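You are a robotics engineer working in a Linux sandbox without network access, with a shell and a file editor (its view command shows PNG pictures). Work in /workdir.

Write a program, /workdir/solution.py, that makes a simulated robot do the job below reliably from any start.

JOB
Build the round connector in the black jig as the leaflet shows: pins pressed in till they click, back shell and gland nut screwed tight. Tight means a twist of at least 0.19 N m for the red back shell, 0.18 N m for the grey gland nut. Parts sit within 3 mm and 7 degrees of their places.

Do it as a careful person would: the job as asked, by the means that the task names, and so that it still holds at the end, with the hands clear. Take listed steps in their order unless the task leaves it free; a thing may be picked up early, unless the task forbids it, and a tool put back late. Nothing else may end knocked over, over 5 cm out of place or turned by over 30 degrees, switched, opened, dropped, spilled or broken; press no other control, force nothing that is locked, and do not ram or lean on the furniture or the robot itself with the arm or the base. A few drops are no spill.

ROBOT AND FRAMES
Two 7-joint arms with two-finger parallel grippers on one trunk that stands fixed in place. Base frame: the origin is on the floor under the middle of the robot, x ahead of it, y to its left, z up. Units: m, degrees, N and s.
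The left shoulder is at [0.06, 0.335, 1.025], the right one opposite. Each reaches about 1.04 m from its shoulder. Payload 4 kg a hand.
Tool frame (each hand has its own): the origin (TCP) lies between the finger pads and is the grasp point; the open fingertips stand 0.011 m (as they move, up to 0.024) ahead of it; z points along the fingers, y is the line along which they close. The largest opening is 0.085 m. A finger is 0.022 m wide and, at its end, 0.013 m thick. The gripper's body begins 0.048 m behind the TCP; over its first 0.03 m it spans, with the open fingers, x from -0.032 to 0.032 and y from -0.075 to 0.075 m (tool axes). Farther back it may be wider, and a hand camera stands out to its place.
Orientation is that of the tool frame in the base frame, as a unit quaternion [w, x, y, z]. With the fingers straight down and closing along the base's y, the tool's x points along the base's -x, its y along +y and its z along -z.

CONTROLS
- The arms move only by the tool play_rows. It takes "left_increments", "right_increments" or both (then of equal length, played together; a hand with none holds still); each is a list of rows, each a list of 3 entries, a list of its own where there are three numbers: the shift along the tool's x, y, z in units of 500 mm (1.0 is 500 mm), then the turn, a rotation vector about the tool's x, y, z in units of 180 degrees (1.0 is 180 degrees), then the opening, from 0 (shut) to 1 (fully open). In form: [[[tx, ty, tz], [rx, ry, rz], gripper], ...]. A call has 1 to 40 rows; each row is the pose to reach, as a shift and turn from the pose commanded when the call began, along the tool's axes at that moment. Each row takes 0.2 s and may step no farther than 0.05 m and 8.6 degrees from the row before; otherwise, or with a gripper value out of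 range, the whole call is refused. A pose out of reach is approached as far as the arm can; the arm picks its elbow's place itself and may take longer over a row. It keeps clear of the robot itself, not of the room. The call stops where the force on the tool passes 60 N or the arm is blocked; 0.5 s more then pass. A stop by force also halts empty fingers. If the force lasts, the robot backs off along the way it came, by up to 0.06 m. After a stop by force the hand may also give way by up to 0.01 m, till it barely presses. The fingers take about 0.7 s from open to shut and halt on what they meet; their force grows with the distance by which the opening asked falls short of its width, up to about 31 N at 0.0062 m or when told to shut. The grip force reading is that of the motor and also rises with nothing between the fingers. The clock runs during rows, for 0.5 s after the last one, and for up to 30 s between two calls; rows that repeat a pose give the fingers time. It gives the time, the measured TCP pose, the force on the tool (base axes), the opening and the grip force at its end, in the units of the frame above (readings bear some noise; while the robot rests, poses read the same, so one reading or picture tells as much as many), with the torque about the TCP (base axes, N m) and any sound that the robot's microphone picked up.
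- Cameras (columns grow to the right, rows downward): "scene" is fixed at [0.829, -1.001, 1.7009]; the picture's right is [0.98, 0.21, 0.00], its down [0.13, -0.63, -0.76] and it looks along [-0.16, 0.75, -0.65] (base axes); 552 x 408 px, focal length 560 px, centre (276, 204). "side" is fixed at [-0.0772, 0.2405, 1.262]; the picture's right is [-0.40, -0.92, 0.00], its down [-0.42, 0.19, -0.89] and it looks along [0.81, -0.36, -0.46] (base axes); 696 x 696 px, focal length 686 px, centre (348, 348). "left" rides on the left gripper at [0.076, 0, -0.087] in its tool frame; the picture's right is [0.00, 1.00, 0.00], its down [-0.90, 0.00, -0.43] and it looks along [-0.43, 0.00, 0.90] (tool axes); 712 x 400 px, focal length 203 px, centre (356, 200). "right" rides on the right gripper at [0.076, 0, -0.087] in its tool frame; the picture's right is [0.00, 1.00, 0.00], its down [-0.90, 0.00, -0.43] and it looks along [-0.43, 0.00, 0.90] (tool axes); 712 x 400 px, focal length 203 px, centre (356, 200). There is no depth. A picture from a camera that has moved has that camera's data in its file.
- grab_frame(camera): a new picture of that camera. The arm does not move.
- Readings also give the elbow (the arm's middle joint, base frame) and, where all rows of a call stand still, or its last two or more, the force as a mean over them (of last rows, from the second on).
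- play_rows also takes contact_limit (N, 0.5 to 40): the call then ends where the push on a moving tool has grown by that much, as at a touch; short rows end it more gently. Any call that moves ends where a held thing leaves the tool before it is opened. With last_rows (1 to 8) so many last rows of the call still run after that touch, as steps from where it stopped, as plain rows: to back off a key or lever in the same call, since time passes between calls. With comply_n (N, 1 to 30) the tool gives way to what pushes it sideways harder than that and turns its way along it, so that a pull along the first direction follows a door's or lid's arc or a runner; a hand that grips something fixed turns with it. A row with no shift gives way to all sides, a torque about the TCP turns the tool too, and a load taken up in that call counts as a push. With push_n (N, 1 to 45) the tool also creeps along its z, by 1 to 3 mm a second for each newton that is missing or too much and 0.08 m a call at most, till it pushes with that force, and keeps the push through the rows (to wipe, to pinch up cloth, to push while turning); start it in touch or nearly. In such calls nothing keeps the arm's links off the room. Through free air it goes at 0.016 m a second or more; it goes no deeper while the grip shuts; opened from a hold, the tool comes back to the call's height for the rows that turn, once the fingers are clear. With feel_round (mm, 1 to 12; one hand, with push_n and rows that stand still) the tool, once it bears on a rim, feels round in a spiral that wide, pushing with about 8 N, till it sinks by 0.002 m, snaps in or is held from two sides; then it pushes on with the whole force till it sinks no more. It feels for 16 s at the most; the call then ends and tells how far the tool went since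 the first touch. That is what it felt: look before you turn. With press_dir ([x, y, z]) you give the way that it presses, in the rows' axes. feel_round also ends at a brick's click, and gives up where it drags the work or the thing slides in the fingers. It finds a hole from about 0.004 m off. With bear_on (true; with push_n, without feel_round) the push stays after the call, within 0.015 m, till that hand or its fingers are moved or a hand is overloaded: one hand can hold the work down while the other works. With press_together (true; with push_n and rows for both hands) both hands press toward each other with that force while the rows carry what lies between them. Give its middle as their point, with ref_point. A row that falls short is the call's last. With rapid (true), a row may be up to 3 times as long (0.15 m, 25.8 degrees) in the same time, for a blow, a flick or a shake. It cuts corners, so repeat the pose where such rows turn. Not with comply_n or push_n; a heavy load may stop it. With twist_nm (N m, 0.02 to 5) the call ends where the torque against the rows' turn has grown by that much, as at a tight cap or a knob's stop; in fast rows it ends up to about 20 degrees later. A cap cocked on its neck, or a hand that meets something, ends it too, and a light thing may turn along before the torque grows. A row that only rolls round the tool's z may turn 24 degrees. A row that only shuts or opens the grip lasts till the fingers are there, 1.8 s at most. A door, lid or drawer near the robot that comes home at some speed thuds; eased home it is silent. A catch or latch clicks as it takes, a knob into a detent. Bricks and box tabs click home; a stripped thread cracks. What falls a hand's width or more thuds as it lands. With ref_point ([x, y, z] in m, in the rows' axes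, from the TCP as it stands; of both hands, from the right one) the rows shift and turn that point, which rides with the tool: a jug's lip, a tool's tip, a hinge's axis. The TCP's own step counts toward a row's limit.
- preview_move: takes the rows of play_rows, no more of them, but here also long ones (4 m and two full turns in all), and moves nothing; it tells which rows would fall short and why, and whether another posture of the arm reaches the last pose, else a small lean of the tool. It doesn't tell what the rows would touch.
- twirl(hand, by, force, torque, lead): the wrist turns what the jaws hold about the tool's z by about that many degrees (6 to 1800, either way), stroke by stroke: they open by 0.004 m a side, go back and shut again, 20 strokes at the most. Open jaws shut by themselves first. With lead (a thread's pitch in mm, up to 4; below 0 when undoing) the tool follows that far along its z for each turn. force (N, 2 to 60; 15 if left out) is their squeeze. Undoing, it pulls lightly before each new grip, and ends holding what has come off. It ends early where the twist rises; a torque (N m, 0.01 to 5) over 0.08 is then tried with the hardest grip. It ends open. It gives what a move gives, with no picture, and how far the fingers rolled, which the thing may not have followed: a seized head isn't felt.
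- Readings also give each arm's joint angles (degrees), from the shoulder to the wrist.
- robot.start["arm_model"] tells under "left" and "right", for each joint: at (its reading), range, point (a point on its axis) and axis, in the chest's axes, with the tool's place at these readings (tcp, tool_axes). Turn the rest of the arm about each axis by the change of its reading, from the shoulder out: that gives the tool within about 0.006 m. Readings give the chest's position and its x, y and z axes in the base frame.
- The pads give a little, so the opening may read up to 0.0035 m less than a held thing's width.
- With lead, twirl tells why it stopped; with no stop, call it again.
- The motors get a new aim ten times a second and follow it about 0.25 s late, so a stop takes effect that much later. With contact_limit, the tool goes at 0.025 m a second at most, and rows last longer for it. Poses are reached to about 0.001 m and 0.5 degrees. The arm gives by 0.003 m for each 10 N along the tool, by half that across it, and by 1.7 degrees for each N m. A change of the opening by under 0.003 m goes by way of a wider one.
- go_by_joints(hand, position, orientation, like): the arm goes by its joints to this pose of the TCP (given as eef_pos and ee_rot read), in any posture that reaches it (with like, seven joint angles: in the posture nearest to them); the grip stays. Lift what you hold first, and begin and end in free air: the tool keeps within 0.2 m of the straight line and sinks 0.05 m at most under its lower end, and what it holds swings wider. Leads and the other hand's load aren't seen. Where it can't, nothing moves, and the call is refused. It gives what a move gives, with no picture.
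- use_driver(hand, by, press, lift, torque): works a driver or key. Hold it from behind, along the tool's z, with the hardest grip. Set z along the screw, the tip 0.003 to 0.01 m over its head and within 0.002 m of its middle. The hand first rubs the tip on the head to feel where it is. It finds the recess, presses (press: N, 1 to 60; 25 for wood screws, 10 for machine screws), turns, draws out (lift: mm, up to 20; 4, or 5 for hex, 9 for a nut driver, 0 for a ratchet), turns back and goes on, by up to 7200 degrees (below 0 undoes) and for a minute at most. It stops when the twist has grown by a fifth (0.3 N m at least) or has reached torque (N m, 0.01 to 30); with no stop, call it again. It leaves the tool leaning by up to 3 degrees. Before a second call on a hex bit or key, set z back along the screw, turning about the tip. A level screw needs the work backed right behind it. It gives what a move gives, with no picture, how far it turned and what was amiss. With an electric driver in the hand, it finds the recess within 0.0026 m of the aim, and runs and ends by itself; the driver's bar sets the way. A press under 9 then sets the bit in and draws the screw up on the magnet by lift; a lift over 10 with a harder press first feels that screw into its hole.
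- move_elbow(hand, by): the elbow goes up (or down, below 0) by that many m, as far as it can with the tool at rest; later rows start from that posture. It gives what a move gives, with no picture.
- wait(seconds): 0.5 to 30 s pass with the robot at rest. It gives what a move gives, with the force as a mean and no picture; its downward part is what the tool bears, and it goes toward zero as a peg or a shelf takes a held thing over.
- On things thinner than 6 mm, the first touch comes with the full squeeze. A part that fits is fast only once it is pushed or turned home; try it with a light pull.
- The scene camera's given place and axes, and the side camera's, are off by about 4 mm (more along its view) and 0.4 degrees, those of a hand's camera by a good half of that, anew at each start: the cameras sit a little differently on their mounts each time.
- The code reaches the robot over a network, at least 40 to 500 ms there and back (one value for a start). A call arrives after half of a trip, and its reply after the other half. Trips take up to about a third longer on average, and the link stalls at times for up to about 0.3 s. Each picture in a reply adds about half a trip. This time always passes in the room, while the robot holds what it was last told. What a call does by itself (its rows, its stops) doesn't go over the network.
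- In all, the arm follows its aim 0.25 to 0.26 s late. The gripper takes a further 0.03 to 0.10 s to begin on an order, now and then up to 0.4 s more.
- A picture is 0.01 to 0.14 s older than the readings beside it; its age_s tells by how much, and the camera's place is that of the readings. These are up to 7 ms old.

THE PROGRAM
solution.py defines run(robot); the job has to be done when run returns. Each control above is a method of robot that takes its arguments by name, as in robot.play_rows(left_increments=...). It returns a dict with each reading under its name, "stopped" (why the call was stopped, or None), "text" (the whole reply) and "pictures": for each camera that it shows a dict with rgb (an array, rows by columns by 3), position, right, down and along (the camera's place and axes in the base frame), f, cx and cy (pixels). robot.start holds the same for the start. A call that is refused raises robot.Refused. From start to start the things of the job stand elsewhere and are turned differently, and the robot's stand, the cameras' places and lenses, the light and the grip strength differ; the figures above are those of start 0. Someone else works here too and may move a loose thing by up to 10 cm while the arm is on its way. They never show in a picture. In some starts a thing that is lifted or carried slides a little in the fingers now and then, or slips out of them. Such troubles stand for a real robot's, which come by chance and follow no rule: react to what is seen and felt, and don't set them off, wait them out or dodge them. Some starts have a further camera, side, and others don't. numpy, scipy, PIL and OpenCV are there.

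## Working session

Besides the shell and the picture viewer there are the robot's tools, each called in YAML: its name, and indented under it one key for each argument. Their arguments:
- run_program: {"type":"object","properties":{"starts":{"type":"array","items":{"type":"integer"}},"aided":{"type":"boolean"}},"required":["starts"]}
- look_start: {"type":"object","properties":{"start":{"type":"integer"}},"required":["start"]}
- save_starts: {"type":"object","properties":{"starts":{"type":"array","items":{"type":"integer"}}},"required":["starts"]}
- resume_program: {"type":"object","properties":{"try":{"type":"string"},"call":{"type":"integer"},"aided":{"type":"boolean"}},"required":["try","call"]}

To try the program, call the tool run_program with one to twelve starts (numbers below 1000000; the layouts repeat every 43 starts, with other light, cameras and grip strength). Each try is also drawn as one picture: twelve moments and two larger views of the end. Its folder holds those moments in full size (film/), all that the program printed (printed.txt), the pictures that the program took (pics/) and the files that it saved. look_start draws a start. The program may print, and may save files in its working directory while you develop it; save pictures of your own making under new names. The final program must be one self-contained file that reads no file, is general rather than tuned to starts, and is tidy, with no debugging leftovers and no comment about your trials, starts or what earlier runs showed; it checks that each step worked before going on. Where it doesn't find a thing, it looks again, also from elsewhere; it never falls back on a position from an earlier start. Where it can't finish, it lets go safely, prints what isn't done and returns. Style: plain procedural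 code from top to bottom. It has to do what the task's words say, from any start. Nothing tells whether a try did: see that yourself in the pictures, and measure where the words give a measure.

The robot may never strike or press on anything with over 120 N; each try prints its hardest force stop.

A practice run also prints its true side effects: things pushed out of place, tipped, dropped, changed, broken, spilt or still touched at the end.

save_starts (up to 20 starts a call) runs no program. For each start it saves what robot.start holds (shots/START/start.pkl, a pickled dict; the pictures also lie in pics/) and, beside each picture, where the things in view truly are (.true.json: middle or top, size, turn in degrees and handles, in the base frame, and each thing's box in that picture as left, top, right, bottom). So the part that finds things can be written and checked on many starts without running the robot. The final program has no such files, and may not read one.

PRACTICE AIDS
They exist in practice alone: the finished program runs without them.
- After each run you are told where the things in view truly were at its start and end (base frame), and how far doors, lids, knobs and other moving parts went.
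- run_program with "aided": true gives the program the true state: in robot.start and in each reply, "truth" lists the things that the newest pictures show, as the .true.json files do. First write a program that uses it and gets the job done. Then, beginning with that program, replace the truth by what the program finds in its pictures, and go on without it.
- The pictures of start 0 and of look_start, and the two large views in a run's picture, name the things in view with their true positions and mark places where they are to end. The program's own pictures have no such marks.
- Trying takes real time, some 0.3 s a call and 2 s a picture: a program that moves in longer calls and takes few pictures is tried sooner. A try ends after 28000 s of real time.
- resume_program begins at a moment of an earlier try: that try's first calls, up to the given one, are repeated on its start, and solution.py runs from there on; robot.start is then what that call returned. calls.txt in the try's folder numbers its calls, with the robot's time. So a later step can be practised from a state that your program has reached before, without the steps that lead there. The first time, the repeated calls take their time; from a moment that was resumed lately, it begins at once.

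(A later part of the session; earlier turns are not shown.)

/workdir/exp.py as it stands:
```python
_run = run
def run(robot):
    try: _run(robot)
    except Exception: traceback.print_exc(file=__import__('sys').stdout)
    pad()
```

```bash
cd /workdir; for s in 15 22 38; do echo "== $s"; grep "Trying\|UNWOUND\|FOUND\|feel_round\|preview\|\] fallen\|set_down\|thud\|Traceback\|'pop\|crack\|DROP\|pick_fallen\|Stopped\|parked\|options\|PUSHED\|No view\|\] rack\|overload\|force on" runs/032_start$s/printed.txt | sed "s/'stops so far.*//" | head -64 | cut -c1-170; done
```

```text
== 15
Trying again: the arm was stopped on its way: stopped in row 11 (right hand): the held thing left the tool; the commanded pose is now the measured one
[46 130s] fallen shell (479.8 -38.2 755.6 y-106.7 t36.7) q 0.66 colour 0.67 ERR [-0.3  0.2 -0.1] tilt 35 dyaw 6.3
[46 130s] FOUND shell (479.8 -38.1 754.9 y-106.5 t36.7) ERR [-0.4  0.3 -0.9] tilt 35 dyaw 6.5
[46 130s] options shell [(1.6, 'r', -10, 0.074), (1.6, 'r', 0, 0.074), (1.7, 'r', -20, 0.074), (2.0, 'r', 10, 0.074)]
[46 130s] options shell [(2.0, 'r', 20, 0.074), (2.0, 'r', -20, 0.074), (2.2, 'r', -10, 0.074), (2.2, 'r', 30, 0.074)]
[48 165s] pick_fallen shell True right cost 1.6 yaw -94 lean -10 open 0.074 slide 0 [] [ 34.  46. -12.  78.  18.  65.  34.]
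[61 186s] set_down shell (421.4 13.7 740.0 y-95.4 t0.0) lean 27
[63 189s] FOUND shell (421.1 10.6 740.0 y-80.1 t0.0) ERR [ 0.1 -0.4 -0. ] tilt 0 dyaw -0.1
[99 256s] FORCED DROP insert (568.3 -126.3 774.8 y109.5 t0.3) h 35 jig 48
Trying again: forced drop
[122 306s] fallen insert (522.6 -167.9 766.3 y-25.8 t179.2) q 0.66 colour 0.85 ERR [0.2 0.8 0.3] tilt 180 dyaw -179.8
[122 306s] FOUND insert (522.5 -167.9 766.0 y-25.8 t180.0) ERR [ 0.3  0.7 -0. ] tilt 180 dyaw -179.8
[122 306s] FOUND ran 62 edge 62
[122 306s] options insert []
[122 306s] options insert [(1.5, 'r', -20, 0.059), (1.5, 'r', -20, 0.059), (1.5, 'r', -20, 0.059), (1.5, 'r', -20, 0.059)]
[125 346s] pick_fallen insert True right cost 1.5 yaw 94 lean -20 open 0.059 slide 0 [] [ 10.  41.   6. 100. -35.  44. -65.]
[140 381s] set_down insert (402.7 27.6 762.6 y120.0 t90.0) lean 70
[148 399s] fallen insert (401.7 28.3 763.0 y126.6 t89.0) q 0.50 colour 0.66 ERR [-0.   0.4  4.1] tilt 90 dyaw 96.6
[156 446s] FOUND insert (403.2 28.4 760.1 y122.6 t90.0) ERR [1.  0.2 0.9] tilt 90 dyaw 92.6
[156 446s] options insert [(2.3, 'r', -10, 0.059), (2.3, 'r', -20, 0.059), (2.6, 'r', -30, 0.059), (3.2, 'r', -40, 0.059)]
[156 446s] options insert [(0.3, 'r', 10, 0.059), (0.3, 'r', -10, 0.059), (0.3, 'r', 0, 0.059), (0.5, 'r', 0, 0.059)]
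[158 456s] pick_fallen insert True right cost 2.3 yaw -57 lean -10 open 0.059 slide 0 [] [ 36.  47. -31.  88.  37.  60.  41.]
[173 486s] set_down insert (746.4 -336.3 740.0 y141.2 t0.0) lean 79
[175 490s] FOUND insert (745.7 -335.0 740.0 y-1.6 t0.0) ERR [-0.3 -0.2 -0. ] tilt 0 dyaw 0.4
[207 547s] rack (484.0 91.3 740.0 y134.0 t0.0) [{'centre': [0.484, 0.092, 0.765], 'yaw': -46.0, 'tilt': 0, 'foot_top_z': [0.74, 0.79]}]
[219 569s] FORCED DROP earth (452.3 82.4 742.6 y177.0 t14.5) h 3 jig 239
Trying again: forced drop
[234 596s] fallen earth (454.6 70.5 765.4 y-42.0 t109.6) q 0.43 colour 0.65 ERR [-0.3 -3.3  9.3] tilt 88 dyaw -0.0
[242 626s] FOUND earth (454.2 70.4 766.8 y-41.9 t109.6) ERR [-0.6 -3.4 10.8] tilt 88 dyaw 0.0
[242 626s] FOUND ran 12 edge 143
[242 626s] options earth []
[242 626s] options earth []
[242 626s] options earth [(21.8, 'r', 12, 0.0), (22.8, 'l', -12, 0.0), (23.0, 'l', 12, 0.0)]
[244 663s] pick_fallen earth True right cost 21.8 yaw -118 lean 12 open 0.0 slide 100 [] [ 27.  43. -10.  92.   2.  34.  26.]
[248 668s] play_rows {'stopped': 'stopped in row 2 (right hand): the force on the tool passed its limit at 62 N (the readings are from after the stop); the commanded pose
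Trying again: the fingers met something beside the earth
[260 695s] fallen earth (456.3 77.8 745.8 y-48.3 t89.0) q 0.49 colour 0.82 ERR [0.2 0.2 1.4] tilt 88 dyaw 0.0
[268 726s] FOUND earth (456.5 77.7 743.7 y-48.3 t88.0) ERR [ 0.5  0.  -0.2] tilt 88 dyaw 0.0
[268 726s] options earth []
[268 726s] options earth []
[268 726s] options earth []
[268 726s] PUSHED earth False (456.5 77.7 743.7 y-48.3 t88.0)
Trying again: the earth lies where the fingers cannot take it
[277 776s] fallen earth (456.0 77.4 745.9 y-47.9 t89.5) q 0.48 colour 0.87 ERR [ 0.2 -0.   1.2] tilt 88 dyaw 0.0
[285 806s] FOUND earth (456.6 78.1 743.7 y-48.7 t88.0) ERR [ 0.4  0.3 -0.2] tilt 88 dyaw 0.0
[285 806s] options earth []
[285 806s] options earth []
[285 806s] options earth []
[285 806s] PUSHED earth False (456.6 78.1 743.7 y-48.7 t88.0)
Trying again: the earth lies where the fingers cannot take it
[294 856s] fallen earth (456.3 77.6 746.3 y-48.1 t89.5) q 0.49 colour 0.83 ERR [0.3 0.  1.6] tilt 88 dyaw 0.0
[302 887s] FOUND earth (457.2 77.7 743.7 y-48.6 t88.0) ERR [ 1.  -0.1 -0.2] tilt 88 dyaw 0.0
[302 887s] options earth []
[302 887s] options earth []
[302 887s] options earth []
[302 887s] PUSHED earth False (457.2 77.7 743.7 y-48.6 t88.0)
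Trying again: the earth lies where the fingers cannot take it
[311 938s] fallen earth (456.2 77.5 746.4 y-48.0 t89.6) q 0.50 colour 0.84 ERR [ 0.3 -0.1  1.6] tilt 88 dyaw -0.0
[311 938s] FOUND earth (456.8 77.7 743.7 y-48.6 t88.0) ERR [ 0.6  0.  -0.2] tilt 88 dyaw 0.0
[311 938s] options earth []
[311 938s] options earth []
[311 938s] options earth []
[311 938s] PUSHED earth False (456.8 77.7 743.7 y-48.6 t88.0)
Trying again: the earth lies where the fingers cannot take it
== 22
[57 128s] FORCED DROP insert (673.4 -95.1 773.0 y15.4 t0.1) h 33 jig 49
Trying again: forced drop
[80 173s] fallen insert (680.2 -87.6 763.5 y45.3 t90.0) q 0.51 colour 0.70 ERR [-0.8 -0.2  0.6] tilt 90 dyaw 90.3
[80 173s] FOUND insert (680.2 -87.7 762.4 y45.0 t90.0) ERR [-0.8 -0.4 -0.4] tilt 90 dyaw 90.0
[80 173s] FOUND ran 10 edge 228
[80 173s] options insert []
[80 173s] options insert [(1.4, 'r', 10, 0.059), (1.5, 'r', 20, 0.059), (1.5, 'r', 0, 0.059), (1.8, 'r', 30, 0.059)]
[82 208s] pick_fallen insert True right cost 1.4 yaw -135 lean 10 open 0.059 slide 0 [] [  4.  62. -41.  58.  37.  61.   5.]
[96 232s] set_down insert (448.5 13.1 762.4 y140.0 t90.0) lean 10
[104 248s] fallen insert (448.8 13.8 763.3 y140.2 t89.8) q 0.49 colour 0.63 ERR [-0.2 -0.1  0.5] tilt 90 dyaw 90.2
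[112 293s] FOUND insert (448.8 13.7 762.4 y139.9 t90.0) ERR [-0.1 -0.2 -0.4] tilt 90 dyaw 89.9
[112 293s] options insert [(1.3, 'r', -40, 0.059), (1.4, 'r', -30, 0.059), (1.5, 'r', -20, 0.059), (1.8, 'r', -10, 0.059)]
[112 293s] options insert [(0.0, 'r', 0, 0.059), (0.1, 'r', -10, 0.059), (0.1, 'r', 10, 0.059), (0.2, 'r', -10, 0.059)]
[114 301s] pick_fallen insert True right cost 1.3 yaw -40 lean -40 open 0.059 slide 0 [] [ 45.  58. -38.  86.  68.  84.  32.]
[129 323s] set_down insert (438.8 21.2 739.9 y71.6 t0.0) lean 50
[131 326s] FOUND insert (438.0 19.5 739.9 y72.4 t0.0) ERR [-0.7 -0.9 -0.1] tilt 0 dyaw 0.4
[159 372s] rack (547.6 36.3 739.9 y122.0 t0.0) [{'centre': [0.548, 0.037, 0.765], 'yaw': -58.0, 'tilt': 0, 'foot_top_z': [0.74, 0.79]}]
[174 395s] FORCED DROP earth (510.2 40.7 745.3 y168.3 t14.5) h 5 jig 220
Trying again: forced drop
[189 420s] fallen earth (514.5 31.0 734.6 y-60.2 t79.2) q 0.40 colour 0.68 ERR [ 0.7 -1.1 -4.2] tilt 88 dyaw -0.0
[205 470s] fallen earth (656.8 -120.7 730.6 y0.4 t4.2) q 0.39 colour 0.65 ERR [ 124.8 -126.1   18.5] tilt 88 dyaw 0.0
[221 516s] fallen earth (645.5 -134.3 742.4 y0.7 t12.3) q 0.37 colour 0.49 ERR [ 119.8 -132.8   29.6] tilt 88 dyaw 0.0
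[221 516s] FOUND earth (645.5 -134.3 742.4 y0.7 t12.3) ERR [ 119.8 -132.8   29.6] tilt 88 dyaw 0.0
[221 516s] FOUND ran 221 edge 171
[221 516s] options earth [(17.4, 'r', -10, 0.025), (18.6, 'r', 0, 0.025), (20.0, 'r', 10, 0.025), (21.4, 'r', 20, 0.025)]
[221 516s] options earth [(22.6, 'r', -20, 0.025), (23.7, 'r', 40, 0.025)]
[221 516s] options earth []
[221 516s] PUSHED earth False (645.5 -134.3 742.4 y0.7 t12.3)
[223 549s] pick_fallen earth True right cost 22.6 yaw 52 lean -20 open 0.025 slide 0 [] [  31.   46.   32.   85.  -51.   49. -105.]
Trying again: the fingers met something beside the earth
[241 586s] fallen earth (664.9 -129.1 731.4 y-0.6 t10.2) q 0.39 colour 0.61 ERR [ 129.4 -131.4   18.9] tilt 88 dyaw 0.0
[257 633s] fallen earth (512.0 30.9 759.2 y-57.6 t102.0) q 0.37 colour 0.66 ERR [-0.8 -0.4  7.4] tilt 88 dyaw 0.0
[265 666s] fallen earth (657.5 -132.7 730.8 y-0.5 t8.9) q 0.38 colour 0.66 ERR [ 125.6 -131.9   18.4] tilt 88 dyaw 0.0
[265 666s] FOUND earth (512.2 31.0 758.6 y-57.8 t102.0) ERR [-0.7 -0.4  6.7] tilt 88 dyaw -0.0
[265 666s] options earth []
[265 666s] options earth []
[265 666s] options earth [(16.0, 'r', 12, 0.0), (17.0, 'l', -12, 0.0), (17.1, 'l', 12, 0.0)]
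[270 710s] UNWOUND [  8.  31. -40.  65.  19.  91. -14.]
[271 713s] pick_fallen earth True right cost 16.0 yaw -134 lean 12 open 0.0 slide 130 [] [  8.  49. -34.  92.  37.  38. -12.]
[283 731s] PUSHED earth True (418.0 121.0 758.6 y-57.8 t102.0)
[291 749s] fallen earth (495.7 116.8 745.9 y-127.8 t89.1) q 0.52 colour 0.86 ERR [ 0.5 -0.3  1.4] tilt 88 dyaw -0.0
[291 749s] FOUND earth (495.9 116.2 743.6 y-128.0 t88.0) ERR [ 0.6 -0.8 -0.3] tilt 88 dyaw -0.0
[291 749s] options earth [(3.1, 'l', -20, 0.025), (3.3, 'l', -30, 0.025), (3.5, 'l', -10, 0.025), (3.8, 'l', -40, 0.025)]
[291 749s] options earth [(0.8, 'r', 10, 0.025), (1.5, 'r', 20, 0.025), (1.8, 'l', -10, 0.025), (1.9, 'l', -20, 0.025)]
[293 768s] pick_fallen earth True right cost 0.8 yaw -128 lean 10 open 0.025 slide 0 [] [ 27.  49. -29.  91.  35.  38. -20.]
[306 787s] set_down earth (422.4 49.6 743.6 y-60.0 t88.0) lean 10
[314 804s] fallen earth (422.4 49.3 744.9 y-61.0 t87.3) q 0.54 colour 0.87 ERR [-0.6  0.4  1.5] tilt 88 dyaw -0.0
[314 804s] FOUND earth (422.8 48.6 743.6 y-61.2 t88.0) ERR [-0.3 -0.3 -0.3] tilt 88 dyaw -0.0
[314 804s] options earth [(1.8, 'r', -20, 0.025), (1.8, 'r', -10, 0.025), (2.6, 'r', -30, 0.025), (2.8, 'l', -20, 0.025)]
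[316 821s] pick_fallen earth True right cost 1.8 yaw 119 lean -20 open 0.025 slide 0 [(-105, 68)] [ 15.  47. -20.  94.  -8.  41. -84.]
[342 863s] rack (547.6 36.3 739.9 y122.7 t0.0) [{'centre': [0.548, 0.038, 0.765], 'yaw': -58.0, 'tilt': 0, 'foot_top_z': [0.74, 0.79]}]
[357 891s] FORCED DROP brass 1 (563.1 67.5 743.4 y-55.4 t14.1) h 4 jig 217
Trying again: forced drop
[372 916s] fallen brass 1 (560.0 65.7 746.5 y-45.5 t89.6) q 0.45 colour 0.69 ERR [-1.9 -0.8  2.7] tilt 87 dyaw -0.0
[380 945s] FOUND brass 1 (560.8 66.0 743.0 y-46.9 t88.0) ERR [-1.7 -1.   0.1] tilt 87 dyaw 0.0
[380 945s] FOUND ran 3 edge 173
[380 945s] options brass 1 []
[380 945s] options brass 1 []
[380 945s] options brass 1 [(19.3, 'l', 12, 0.0), (19.8, 'l', 12, 0.0), (24.1, 'r', -12, 0.0), (24.7, 'l', -12, 0.0)]
[383 987s] pick_fallen brass 1 True left cost 19.3 yaw 22 lean 12 open 0.0 slide 140 [] [ 20.  69. -23.  40.  12.  81. 126.]
[391 1001s] PUSHED brass 1 True (508.4 197.0 743.0 y-46.9 t88.0)
[400 1025s] fallen brass 1 (490.2 110.5 744.8 y26.2 t88.7) q 0.65 colour 0.84 ERR [-0.5  0.3  1.5] tilt 87 dyaw -0.0
[400 1025s] FOUND brass 1 (490.9 109.1 743.0 y27.5 t88.0) ERR [-0.2 -0.3  0.1] tilt 87 dyaw 0.0
[400 1025s] options brass 1 []
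== 38
[48 118s] FORCED DROP insert (650.6 2.0 772.4 y-32.5 t0.3) h 33 jig 50
Trying again: forced drop
[71 162s] fallen insert (603.4 -68.2 766.0 y178.1 t179.4) q 0.64 colour 0.78 ERR [ 0.5 -0.  -0. ] tilt 180 dyaw -179.9
[71 162s] FOUND insert (603.5 -68.1 765.5 y177.7 t180.0) ERR [ 0.4  0.1 -0.5] tilt 180 dyaw 179.7
[71 162s] FOUND ran 84 edge 41
[71 162s] options insert []
[71 162s] options insert [(1.4, 'l', -40, 0.059), (1.5, 'l', -30, 0.059), (1.5, 'l', -20, 0.059), (1.5, 'l', -20, 0.059)]
[73 195s] pick_fallen insert True left cost 1.4 yaw 43 lean -40 open 0.059 slide 0 [] [ 48.  68. -18.  50.  58.  79.  61.]
[86 222s] set_down insert (637.1 390.0 762.0 y-60.0 t90.0) lean 50
[94 239s] fallen insert (643.5 394.3 762.7 y-59.9 t90.0) q 0.44 colour 0.66 ERR [ 0.4 -0.1  0.6] tilt 90 dyaw -89.9
[102 284s] FOUND insert (643.6 394.3 762.0 y-60.0 t90.0) ERR [ 0.5 -0.1 -0.1] tilt 90 dyaw -90.0
[102 284s] options insert []
[102 284s] options insert [(0.2, 'l', -10, 0.059), (0.3, 'l', -20, 0.059), (0.6, 'l', 30, 0.059), (0.9, 'l', 0, 0.059)]
[105 298s] pick_fallen insert True left cost 0.2 yaw -60 lean -10 open 0.059 slide 0 [] [  4.  50.  27.  78. -36.  59. -86.]
[116 319s] set_down insert (495.6 166.5 762.0 y-100.0 t90.0) lean -10
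[124 333s] fallen insert (495.0 166.6 762.9 y-99.5 t89.5) q 0.51 colour 0.61 ERR [ 0.3 -0.5  0.9] tilt 90 dyaw -89.5
[124 333s] FOUND insert (495.1 166.7 762.0 y-99.7 t90.0) ERR [ 0.4 -0.4 -0.1] tilt 90 dyaw -89.7
[124 333s] options insert [(1.3, 'l', -40, 0.059), (1.4, 'l', -30, 0.059), (1.5, 'l', -20, 0.059), (1.8, 'l', -10, 0.059)]
[124 333s] options insert [(0.0, 'l', 0, 0.059), (0.1, 'l', -10, 0.059), (0.1, 'l', 10, 0.059), (0.3, 'l', -20, 0.059)]
[126 366s] pick_fallen insert True left cost 1.3 yaw 80 lean -40 open 0.059 slide 0 [] [40. 53. -7. 82. 38. 77. 34.]
[140 391s] set_down insert (693.4 429.0 739.5 y-11.8 t0.0) lean 50
[142 395s] FOUND insert (694.4 430.5 739.5 y-11.6 t0.0) ERR [-0.2  0.3 -0.5] tilt 0 dyaw 0.4
[170 444s] rack (584.2 220.6 739.5 y104.0 t0.0) [{'centre': [0.585, 0.221, 0.765], 'yaw': -77.0, 'tilt': 0, 'foot_top_z': [0.74, 0.79]}]
[180 463s] FORCED DROP earth (609.0 245.6 743.5 y-32.9 t14.2) h 4 jig 215
Trying again: forced drop
[195 488s] fallen earth (625.4 192.1 719.5 y-0.2 t3.1) q 0.25 colour 0.46 ERR [  5.8 -16.    7.4] tilt 88 dyaw 0.0
[211 536s] fallen earth (611.3 239.1 744.1 y-72.7 t88.4) q 0.38 colour 0.68 ERR [ 0.1  0.6 -0. ] tilt 88 dyaw 0.0
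[219 568s] fallen earth (688.2 55.1 730.1 y0.1 t3.0) q 0.42 colour 0.68 ERR [  67.2 -153.6   18. ] tilt 88 dyaw 0.0
[219 568s] FOUND earth (611.0 238.8 743.2 y-72.3 t88.0) ERR [ 0.   0.4 -0.7] tilt 88 dyaw 0.0
[219 568s] FOUND ran 7 edge 184
[219 568s] options earth []
[219 568s] options earth []
[219 568s] options earth []
[219 568s] PUSHED earth False (611.0 238.8 743.2 y-72.3 t88.0)
Trying again: the earth lies where the fingers cannot take it
[228 611s] fallen earth (612.1 239.4 746.2 y-73.3 t90.2) q 0.40 colour 0.70 ERR [0.5 0.8 1.1] tilt 88 dyaw -0.0
[244 663s] fallen earth (676.3 49.0 738.5 y0.2 t13.5) q 0.46 colour 0.55 ERR [  63.  -157.1   25.6] tilt 88 dyaw 0.0
[244 663s] FOUND earth (676.3 49.0 738.5 y0.2 t13.5) ERR [  63.  -157.1   25.6] tilt 88 dyaw 0.0
[244 663s] options earth []
[244 663s] options earth []
[244 663s] options earth []
[244 663s] PUSHED earth False (676.3 49.0 738.5 y0.2 t13.5)
Trying again: the earth lies where the fingers cannot take it
[257 718s] fallen earth (679.0 44.9 731.7 y1.2 t10.8) q 0.48 colour 0.64 ERR [  62.6 -158.    19.1] tilt 88 dyaw 0.0
[273 760s] fallen earth (611.3 239.1 744.9 y-72.6 t88.7) q 0.38 colour 0.65 ERR [0.2 0.6 0.6] tilt 88 dyaw -0.0
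[281 789s] fallen earth (686.6 59.6 731.2 y149.6 t5.8) q 0.49 colour 0.67 ERR [  66.3 -150.7   19. ] tilt 88 dyaw -0.0
[281 789s] FOUND earth (611.1 238.5 743.2 y-72.3 t88.0) ERR [ 0.1  0.1 -0.7] tilt 88 dyaw 0.0
[281 789s] options earth []
[281 789s] options earth []
[281 789s] options earth []
[281 789s] PUSHED earth False (611.1 238.5 743.2 y-72.3 t88.0)
Trying again: the earth lies where the fingers cannot take it
[290 832s] fallen earth (609.5 234.2 739.4 y-68.8 t80.8) q 0.41 colour 0.62 ERR [ 0.3 -3.1 -0.3] tilt 88 dyaw 0.0
[306 884s] fallen earth (685.7 37.8 731.7 y1.3 t14.3) q 0.47 colour 0.61 ERR [  67.7 -161.6   18.7] tilt 88 dyaw 0.0
[306 884s] FOUND earth (610.9 238.7 743.2 y-72.4 t88.0) ERR [-0.1  0.3 -0.6] tilt 88 dyaw 0.0
[306 884s] options earth []
[306 884s] options earth []
[306 884s] options earth []
[306 884s] PUSHED earth False (610.9 238.7 743.2 y-72.4 t88.0)
Trying again: the earth lies where the fingers cannot take it
[315 928s] fallen earth (611.8 239.1 745.5 y-73.1 t89.7) q 0.40 colour 0.66 ERR [0.3 0.6 0.6] tilt 88 dyaw -0.0
[331 979s] fallen earth (698.2 50.0 806.5 y104.8 t161.7) q 0.24 colour 0.28 ERR [  74.9 -146.9   30.2] tilt 88 dyaw 0.0
[331 979s] FOUND earth (611.0 238.6 743.2 y-72.3 t88.0) ERR [ 0.   0.2 -0.7] tilt 88 dyaw -0.0
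[331 979s] options earth []
```

```bash
cd /workdir && grep -n "stops so far" runs/032_start1/printed.txt | awk -F"stops so far" '{print $2}' | cut -c1-8 | uniq -c; grep -n "hardest" runs/032_start1/printed.txt | head -2 | cut -c1-600; grep "Trying\|UNWOUND\|FOUND\|feel_round\|set_down\|thud\|Traceback\|'pop\|crack\|DROP\|pick_fallen\|Stopped\|parked\|PUSHED\|No view" runs/032_start1/printed.txt | sed "s/'hardest.*//" | cut -c1-190
```

```text
     47 ': '1'} 
      1 ': '1', 
    118 ': '1'} 
      1 ': '1', 
     96 ': '1'} 
      1 ': '1', 
    120 ': '1'} 
      1 ': '1', 
     83 ': '1'} 
      1 ': '1', 
     24 ': '1'} 
      1 ': '1', 
     65 ': '1'} 
      3 ': '1', 
     36 ': '1'} 
     21 ': '2'} 
     24 ': '3'} 
      3 ': '4'} 
     58 ': '5'} 
      1 ': '5', 
     44 ': '5'} 
      1 ': '5', 
      5 ': '5'} 
      1 ': '5', 
     73 ': '5'} 
      3 ': '5', 
      3 ': '5'} 
65:[121 372s] play_rows {'stopped': 'stopped in row 12 (left hand): the arm was blocked (hand on something outside); the commanded pose is now the measured one', 'hardest press of base, trunk or arm so far': '68 N', 'stops so far': '1'} [1.8, -0.9, 0.9] w 0.0456
69:[122 382s] play_rows {'hardest press of base, trunk or arm so far': '68 N', 'stops so far': '1'} [-0.3, -0.4, -0.9] w 0.0456
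[32 95s] play_rows {'stopped': 'stopped in row 6 (left hand): it sank and bears again, or is held from two sides; the commanded pose is now the measured one', 'the left tool went since the f
[49 128s] FORCED DROP insert (639.1 8.7 781.5 y-14.6 t0.2) h 42 jig 48
Trying again: forced drop
[72 177s] FOUND insert (652.3 11.2 761.1 y25.8 t70.8) ERR [ 0.4  0.1 -0.9] tilt 70 dyaw 52.8
[72 177s] FOUND ran 13 edge 232
[72 177s] PUSHED insert False (652.3 11.2 761.1 y25.8 t70.8)
[74 211s] pick_fallen insert True left cost 15.1 yaw 45 lean -40 open 0.059 slide 0 [] [ 33.  66. -32.  57.  71.  81.  61.]
Trying again: the fingers met something beside the insert
[85 234s] FOUND insert (653.5 11.3 761.2 y28.4 t72.4) ERR [-0.4  0.2 -0. ] tilt 72 dyaw 56.4
[85 234s] PUSHED insert False (653.5 11.3 761.2 y28.4 t72.4)
[88 273s] pick_fallen insert True left cost 16.6 yaw 45 lean -20 open 0.059 slide 0 [] [ 25.  62. -30.  52.  49.  74.  79.]
[101 296s] set_down insert (417.4 97.7 762.3 y60.0 t90.0) lean -2
[109 312s] FOUND insert (418.6 98.1 762.4 y58.6 t90.0) ERR [ 0.2 -0.1 -0.8] tilt 90 dyaw 88.6
[111 345s] pick_fallen insert True left cost 1.8 yaw -121 lean -10 open 0.059 slide 0 [] [ 24.  34.   1. 107. -16.  42. -70.]
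Trying again: the arm was stopped on its way: stopped in row 12 (left hand): the arm was blocked (hand on something outside); the commanded pose is now the measured one
[135 406s] FOUND insert (418.3 98.6 762.4 y57.0 t90.0) ERR [-0.8  0.3 -0.8] tilt 90 dyaw 89.0
[138 445s] pick_fallen insert True left cost 3.8 yaw -123 lean -10 open 0.059 slide 0 [] [ 22.  34.  -1. 107. -14.  42. -69.]
[154 481s] set_down insert (573.8 308.7 739.8 y-120.1 t0.0) lean 79
[156 486s] FOUND insert (573.6 306.9 739.8 y-119.2 t0.0) ERR [ 0.1 -0.  -0.2] tilt 0 dyaw -0.2
[192 553s] FORCED DROP earth (566.7 185.5 743.8 y97.3 t13.9) h 4 jig 218
Trying again: forced drop
[223 637s] FOUND earth (624.2 -27.0 739.7 y-0.3 t8.2) ERR [  25.  -182.5   27.3] tilt 88 dyaw 0.0
[223 637s] FOUND ran 220 edge 185
Trying again: the fingers missed the earth
[270 775s] FOUND earth (571.1 181.1 743.5 y-42.0 t88.0) ERR [-0.3  0.  -0.4] tilt 88 dyaw -0.0
[272 810s] pick_fallen earth True left cost 7.6 yaw 50 lean 12 open 0.0 slide 120 [] [  5.  49.  -5.  82.  -8.  56. 127.]
[280 824s] PUSHED earth True (662.9 104.1 743.5 y-42.0 t88.0)
[312 929s] FOUND earth (600.5 153.2 743.5 y-43.8 t88.0) ERR [ 0.3 -0.7 -0.4] tilt 88 dyaw 0.0
[314 962s] pick_fallen earth True left cost 7.3 yaw 50 lean 12 open 0.0 slide 80 [] [ 22.  54.  23.  74. -31.  66. 140.]
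[322 974s] PUSHED earth True (626.0 130.3 743.5 y-43.8 t88.0)
[330 991s] FOUND earth (613.7 140.2 743.5 y-45.6 t88.0) ERR [ 0.8 -0.4 -0.4] tilt 88 dyaw -0.0
[332 1012s] pick_fallen earth True left cost 2.8 yaw 134 lean -10 open 0.025 slide 0 [(-135, 78)] [ 36.  71.  47.  41. -38.  88.  38.]
[367 1074s] FORCED DROP brass 1 (588.9 164.2 744.5 y110.8 t13.8) h 5 jig 193
Trying again: forced drop
[382 1103s] FOUND brass 1 (587.0 166.7 742.9 y137.8 t88.0) ERR [-0.3 -0.2  0. ] tilt 87 dyaw -0.0
[382 1103s] FOUND ran 3 edge 216
[385 1143s] pick_fallen brass 1 True left cost 8.0 yaw 46 lean 12 open 0.0 slide 120 [] [ 26.  58.  32.  70. -38.  71. 145.]
[390 1154s] PUSHED brass 1 True (500.9 249.9 742.9 y137.8 t88.0)
[398 1170s] FOUND brass 1 (555.4 214.1 755.1 y157.0 t99.9) ERR [0.8 1.2 5.7] tilt 87 dyaw -0.0
[401 1210s] pick_fallen brass 1 True left cost 6.6 yaw 54 lean 12 open 0.0 slide 70 [] [ 26.  52.  35.  82. -41.  66. 147.]
[408 1220s] PUSHED brass 1 True (533.3 229.9 755.1 y157.0 t99.9)
[416 1237s] FOUND brass 1 (549.8 214.5 742.9 y153.9 t88.0) ERR [0.5 0.3 0. ] tilt 87 dyaw 0.0
[418 1271s] pick_fallen brass 1 True left cost 7.3 yaw -118 lean -12 open 0.0 slide 70 [] [ 39.  66.  69.  85. -68.  84. -23.]
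[424 1280s] PUSHED brass 1 True (521.1 228.8 742.9 y153.9 t88.0)
[432 1297s] FOUND brass 1 (544.9 215.9 742.9 y153.6 t88.0) ERR [ 0.7 -0.1  0. ] tilt 87 dyaw 0.0
[434 1332s] pick_fallen brass 1 True left cost 6.8 yaw 106 lean 12 open 0.0 slide 40 [] [ 32.  40.  40. 117. -59.  43. 123.]
[438 1339s] PUSHED brass 1 True (583.6 226.6 742.9 y153.6 t88.0)
[446 1358s] FOUND brass 1 (549.6 194.7 742.9 y115.0 t88.0) ERR [ 0.3 -0.8  0. ] tilt 87 dyaw -0.0
[449 1398s] pick_fallen brass 1 True left cost 5.4 yaw 46 lean 12 open 0.0 slide 80 [] [ 27.  54.  34.  80. -40.  67. 152.]
[457 1411s] PUSHED brass 1 True (492.3 249.7 742.9 y115.0 t88.0)
[465 1428s] FOUND brass 1 (515.4 227.5 742.9 y114.8 t88.0) ERR [0.2 0.1 0. ] tilt 87 dyaw 0.0
[467 1445s] pick_fallen brass 1 True left cost 1.8 yaw -65 lean -20 open 0.024 slide 0 [(90, 68)] [ 36.  58.  72. 119. -82.  77. -38.]
[501 1515s] FORCED DROP brass 2 (576.5 97.1 743.3 y95.7 t13.8) h 4 jig 129
Trying again: forced drop
[524 1574s] FOUND brass 2 (572.9 91.5 759.4 y137.0 t103.9) ERR [-1.7 -1.9  7.8] tilt 87 dyaw 0.0
[524 1574s] FOUND ran 7 edge 233
[529 1620s] UNWOUND [38. 26. 14. 66. -6. 88.  6.]
[530 1625s] pick_fallen brass 2 True left cost 17.0 yaw 62 lean -12 open 0.0 slide 100 [] [32. 51. -0. 74. 14. 57. 78.]
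[535 1633s] PUSHED brass 2 True (538.2 111.1 759.4 y137.0 t103.9)
[543 1651s] FOUND brass 2 (549.2 110.4 742.9 y146.6 t88.0) ERR [ 0.9 -0.3  0. ] tilt 87 dyaw -0.0
[546 1690s] pick_fallen brass 2 True left cost 7.5 yaw 62 lean -12 open 0.0 slide 90 [] [32. 49. -0. 81. 16. 52. 75.]
[554 1703s] PUSHED brass 2 True (469.8 153.2 742.9 y146.6 t88.0)
[578 1771s] FOUND brass 2 (534.4 115.7 757.7 y139.3 t102.3) ERR [-1.  -1.2  7. ] tilt 87 dyaw -0.0
[581 1810s] pick_fallen brass 2 True left cost 8.0 yaw 26 lean -12 open 0.0 slide 50 [] [ 29.  34.   2. 114.  20.  26. 109.]
[588 1822s] PUSHED brass 2 True (556.4 70.2 757.7 y139.3 t102.3)
[596 1838s] FOUND brass 2 (571.7 109.4 742.9 y172.9 t88.0) ERR [0.5 0.3 0. ] tilt 87 dyaw 0.0
[599 1864s] pick_fallen brass 2 True right cost 5.4 yaw -7 lean -40 open 0.024 slide 0 [] [ 48.  57. -25.  87.  81.  58.  53.]
[613 1890s] set_down brass 2 (439.5 81.5 742.9 y120.0 t88.0) lean -40
[622 1915s] FOUND brass 2 (439.0 80.8 742.9 y119.2 t88.0) ERR [ 0.6 -0.7  0. ] tilt 87 dyaw 0.0
[625 1938s] pick_fallen brass 2 True left cost 2.6 yaw -61 lean -20 open 0.024 slide 0 [(90, 68)] [ 40.  34.  29. 132. -86.  29. -55.]
[656 2002s] FORCED DROP brass 3 (605.6 149.3 742.8 y-176.4 t13.8) h 3 jig 178
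Trying again: forced drop
[671 2030s] FOUND brass 3 (606.1 149.5 742.9 y138.2 t88.0) ERR [ 0.6 -0.5  0. ] tilt 87 dyaw -0.0
[671 2030s] FOUND ran 0 edge 242
[674 2070s] pick_fallen brass 3 True left cost 7.5 yaw 50 lean 12 open 0.0 slide 140 [] [-10.  52. -30.  85.  16.  54. 109.]
[682 2085s] PUSHED brass 3 True (712.9 58.8 742.9 y138.2 t88.0)
[706 2153s] FOUND brass 3 (652.7 100.8 742.9 y136.5 t88.0) ERR [-0.1 -0.5  0. ] tilt 87 dyaw 0.0
[709 2195s] pick_fallen brass 3 True left cost 9.4 yaw 50 lean 12 open 0.0 slide 70 [] [  8.  54.  -6.  72.  -7.  60. 122.]
[713 2203s] PUSHED brass 3 True (705.7 56.2 742.9 y136.5 t88.0)
[721 2221s] FOUND brass 3 (692.6 56.5 742.9 y129.0 t88.0) ERR [ 0.7 -0.1  0. ] tilt 87 dyaw 0.0
[723 2241s] pick_fallen brass 3 True left cost 0.9 yaw 129 lean -10 open 0.024 slide 0 [] [ 28.  68.  19.  38. -13.  84.  33.]
[734 2263s] set_down brass 3 (408.0 81.5 742.9 y60.0 t88.0) lean -10
[742 2280s] FOUND brass 3 (409.8 79.9 742.9 y61.1 t88.0) ERR [ 0.1 -0.6  0. ] tilt 87 dyaw 0.0
[744 2296s] pick_fallen brass 3 True left cost 2.2 yaw -119 lean -20 open 0.024 slide 0 [(90, 68)] [ 38.  45.  37. 108. -54.  58. -29.]
[809 2427s] set_down spacer (473.8 83.7 739.8 y80.0 t0.0) lean 10
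[849 2515s] set_down back (423.8 108.7 739.8 y80.0 t0.0) lean 31
[885 2686s] FORCED DROP seal (633.5 15.3 773.1 y-45.9 t0.0) h 33 jig 50
Trying again: forced drop
[908 2735s] FOUND seal (652.3 33.9 750.6 y-134.0 t90.0) ERR [ 0.7  0.  -0.4] tilt 90 dyaw 0.0
[908 2735s] FOUND ran 26 edge 248
[911 2770s] pick_fallen seal True left cost 4.3 yaw -134 lean -30 open 0.036 slide 0 [] [ 14.  77.  -6.  22. -21.  96. -61.]
Trying again: the arm was stopped on its way: stopped in row 8 (left hand): the arm was blocked; the commanded pose is now the measured one
[935 2829s] FOUND seal (654.5 33.0 750.6 y-135.5 t90.0) ERR [ 0.7  0.3 -0.4] tilt 90 dyaw -0.0
[938 2856s] pick_fallen seal True left cost 3.8 yaw -135 lean -10 open 0.036 slide 0 [] [ 24.  65.   2.  43. -12.  76. -64.]
Trying again: the arm was stopped on its way: stopped in row 11 (left hand): the arm was blocked (hand on something outside); the commanded pose is now the measured one
[963 2920s] FOUND seal (655.3 32.1 750.6 y-135.5 t90.0) ERR [ 0.4  0.4 -0.4] tilt 90 dyaw 0.0
[966 2948s] pick_fallen seal True left cost 5.8 yaw -136 lean -10 open 0.036 slide 0 [] [ 24.  65.   3.  43. -13.  77. -64.]
[980 2992s] UNWOUND [10. 26. 18. 66. -8. 89.  7.]
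Trying again: the arm was stopped on its way: stopped in row 15 (left hand): the arm was blocked (hand on something outside); the commanded pose is now the measured one
[995 3038s] FOUND seal (655.5 32.0 750.6 y43.2 t90.0) ERR [ 0.5  0.5 -0.4] tilt 90 dyaw 0.0
[997 3060s] pick_fallen seal True left cost 2.6 yaw 43 lean 20 open 0.036 slide 0 [] [ 16.  72. -16.  30.  -3.  87. 116.]
[1010 3082s] set_down seal (454.3 93.3 750.6 y60.0 t90.0) lean 20
[1018 3099s] FOUND seal (454.3 92.9 750.6 y-119.9 t90.0) ERR [ 0.9  0.4 -0.4] tilt 90 dyaw 0.0
[1021 3123s] pick_fallen seal True left cost 1.3 yaw 60 lean -40 open 0.036 slide 0 [] [65. 51. 14. 93. 29. 59. 45.]
[1032 3151s] set_down seal (623.8 358.7 739.8 y-60.0 t0.0) lean 50
[1034 3155s] FOUND seal (622.3 358.0 739.8 y-60.0 t0.0) ERR [-0.7 -1.  -0.2] tilt 180 dyaw 0.0
[1074 3230s] FORCED DROP ring (561.3 -49.2 773.2 y159.8 t0.2) h 33 jig 51
Trying again: forced drop
[1097 3280s] FOUND ring (537.4 -72.4 739.8 y-66.7 t0.0) ERR [ 0.4 -0.4 -0.2] tilt 180 dyaw 0.0
[1097 3280s] FOUND ran 33 edge 92
[1140 3388s] FORCED DROP nut (561.6 -49.0 774.0 y15.9 t0.2) h 34 jig 51
Trying again: forced drop
[1163 3438s] FOUND nut (507.6 -112.0 766.0 y-0.3 t180.0) ERR [ 0.6 -0.  -0.3] tilt 180 dyaw -0.0
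[1163 3438s] FOUND ran 83 edge 43
[1166 3472s] pick_fallen nut True left cost 1.3 yaw 45 lean -40 open 0.055 slide 0 [] [74. 69. 31. 53. 10. 73. 72.]
[1179 3498s] set_down nut (476.0 46.6 760.3 y80.0 t90.0) lean 50
[1187 3516s] FOUND nut (476.4 46.6 760.3 y-99.6 t90.0) ERR [ 0.2 -0.5  0.3] tilt 90 dyaw -0.0
[1189 3538s] pick_fallen nut True left cost 1.3 yaw 80 lean -40 open 0.055 slide 0 [] [64. 62. 27. 63.  8. 83. 51.]
[1203 3564s] set_down nut (473.8 8.7 739.8 y-100.0 t0.0) lean 50
[1205 3568s] FOUND nut (474.0 8.8 739.8 y-100.0 t0.0) ERR [-0.  -0.2  0. ] tilt 0 dyaw 0.0
```

```bash
cd /workdir && wc -l src/*.py && ls && cat build.py && ls tries 2>/dev/null | tail -5
```

```text
  104 src/a_head.py
  141 src/b_parts.py
  201 src/c_see.py
  183 src/d_fit.py
  314 src/e_move.py
  155 src/f_find.py
  271 src/g_hand.py
  386 src/h_mend.py
  236 src/i_job.py
 1991 total
brief.sh
build.py
cal0.py
chaos.py
chaos_loose.py
chaos_pins.py
chaos_wedge.py
data.py
dev_hooks.py
dims.py
ed.py
ev.py
exp.py
exp1.py
exp2.py
exp3.py
exp4.py
exp5.py
exp6.py
fallen.py
heldset.py
lib0.py
meas.py
odd.sh
off.py
pics
rect.py
runs
sheet.py
shots
show.sh
solution.py
src
start0
t.py
t10.py
t2.py
t3.py
t4.py
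t5.py
t6.py
t7.py
t8.py
t9.py
tmp
"""build.py [exp.py [statefile]] : final if no args"""
import sys,glob,base64,zlib,re
code=''.join(open(f).read()+'\n' for f in sorted(glob.glob('/workdir/src/[a-z]_*.py'))).rstrip()+'\n'
if len(sys.argv)>1:
    code+=open('/workdir/dev_hooks.py').read()
    if len(sys.argv)>2:
        code+=f"\nSTATE={base64.b64encode(zlib.compress(open(sys.argv[2],'rb').read())).decode()!r}\nCALL={int(re.findall(r'state_([0-9]+)',sys.argv[2])[0])}\n"
    code+='\n'+open(sys.argv[1]).read()
compile(code,'solution.py','exec')
open('/workdir/solution.py','w').write(code)
```

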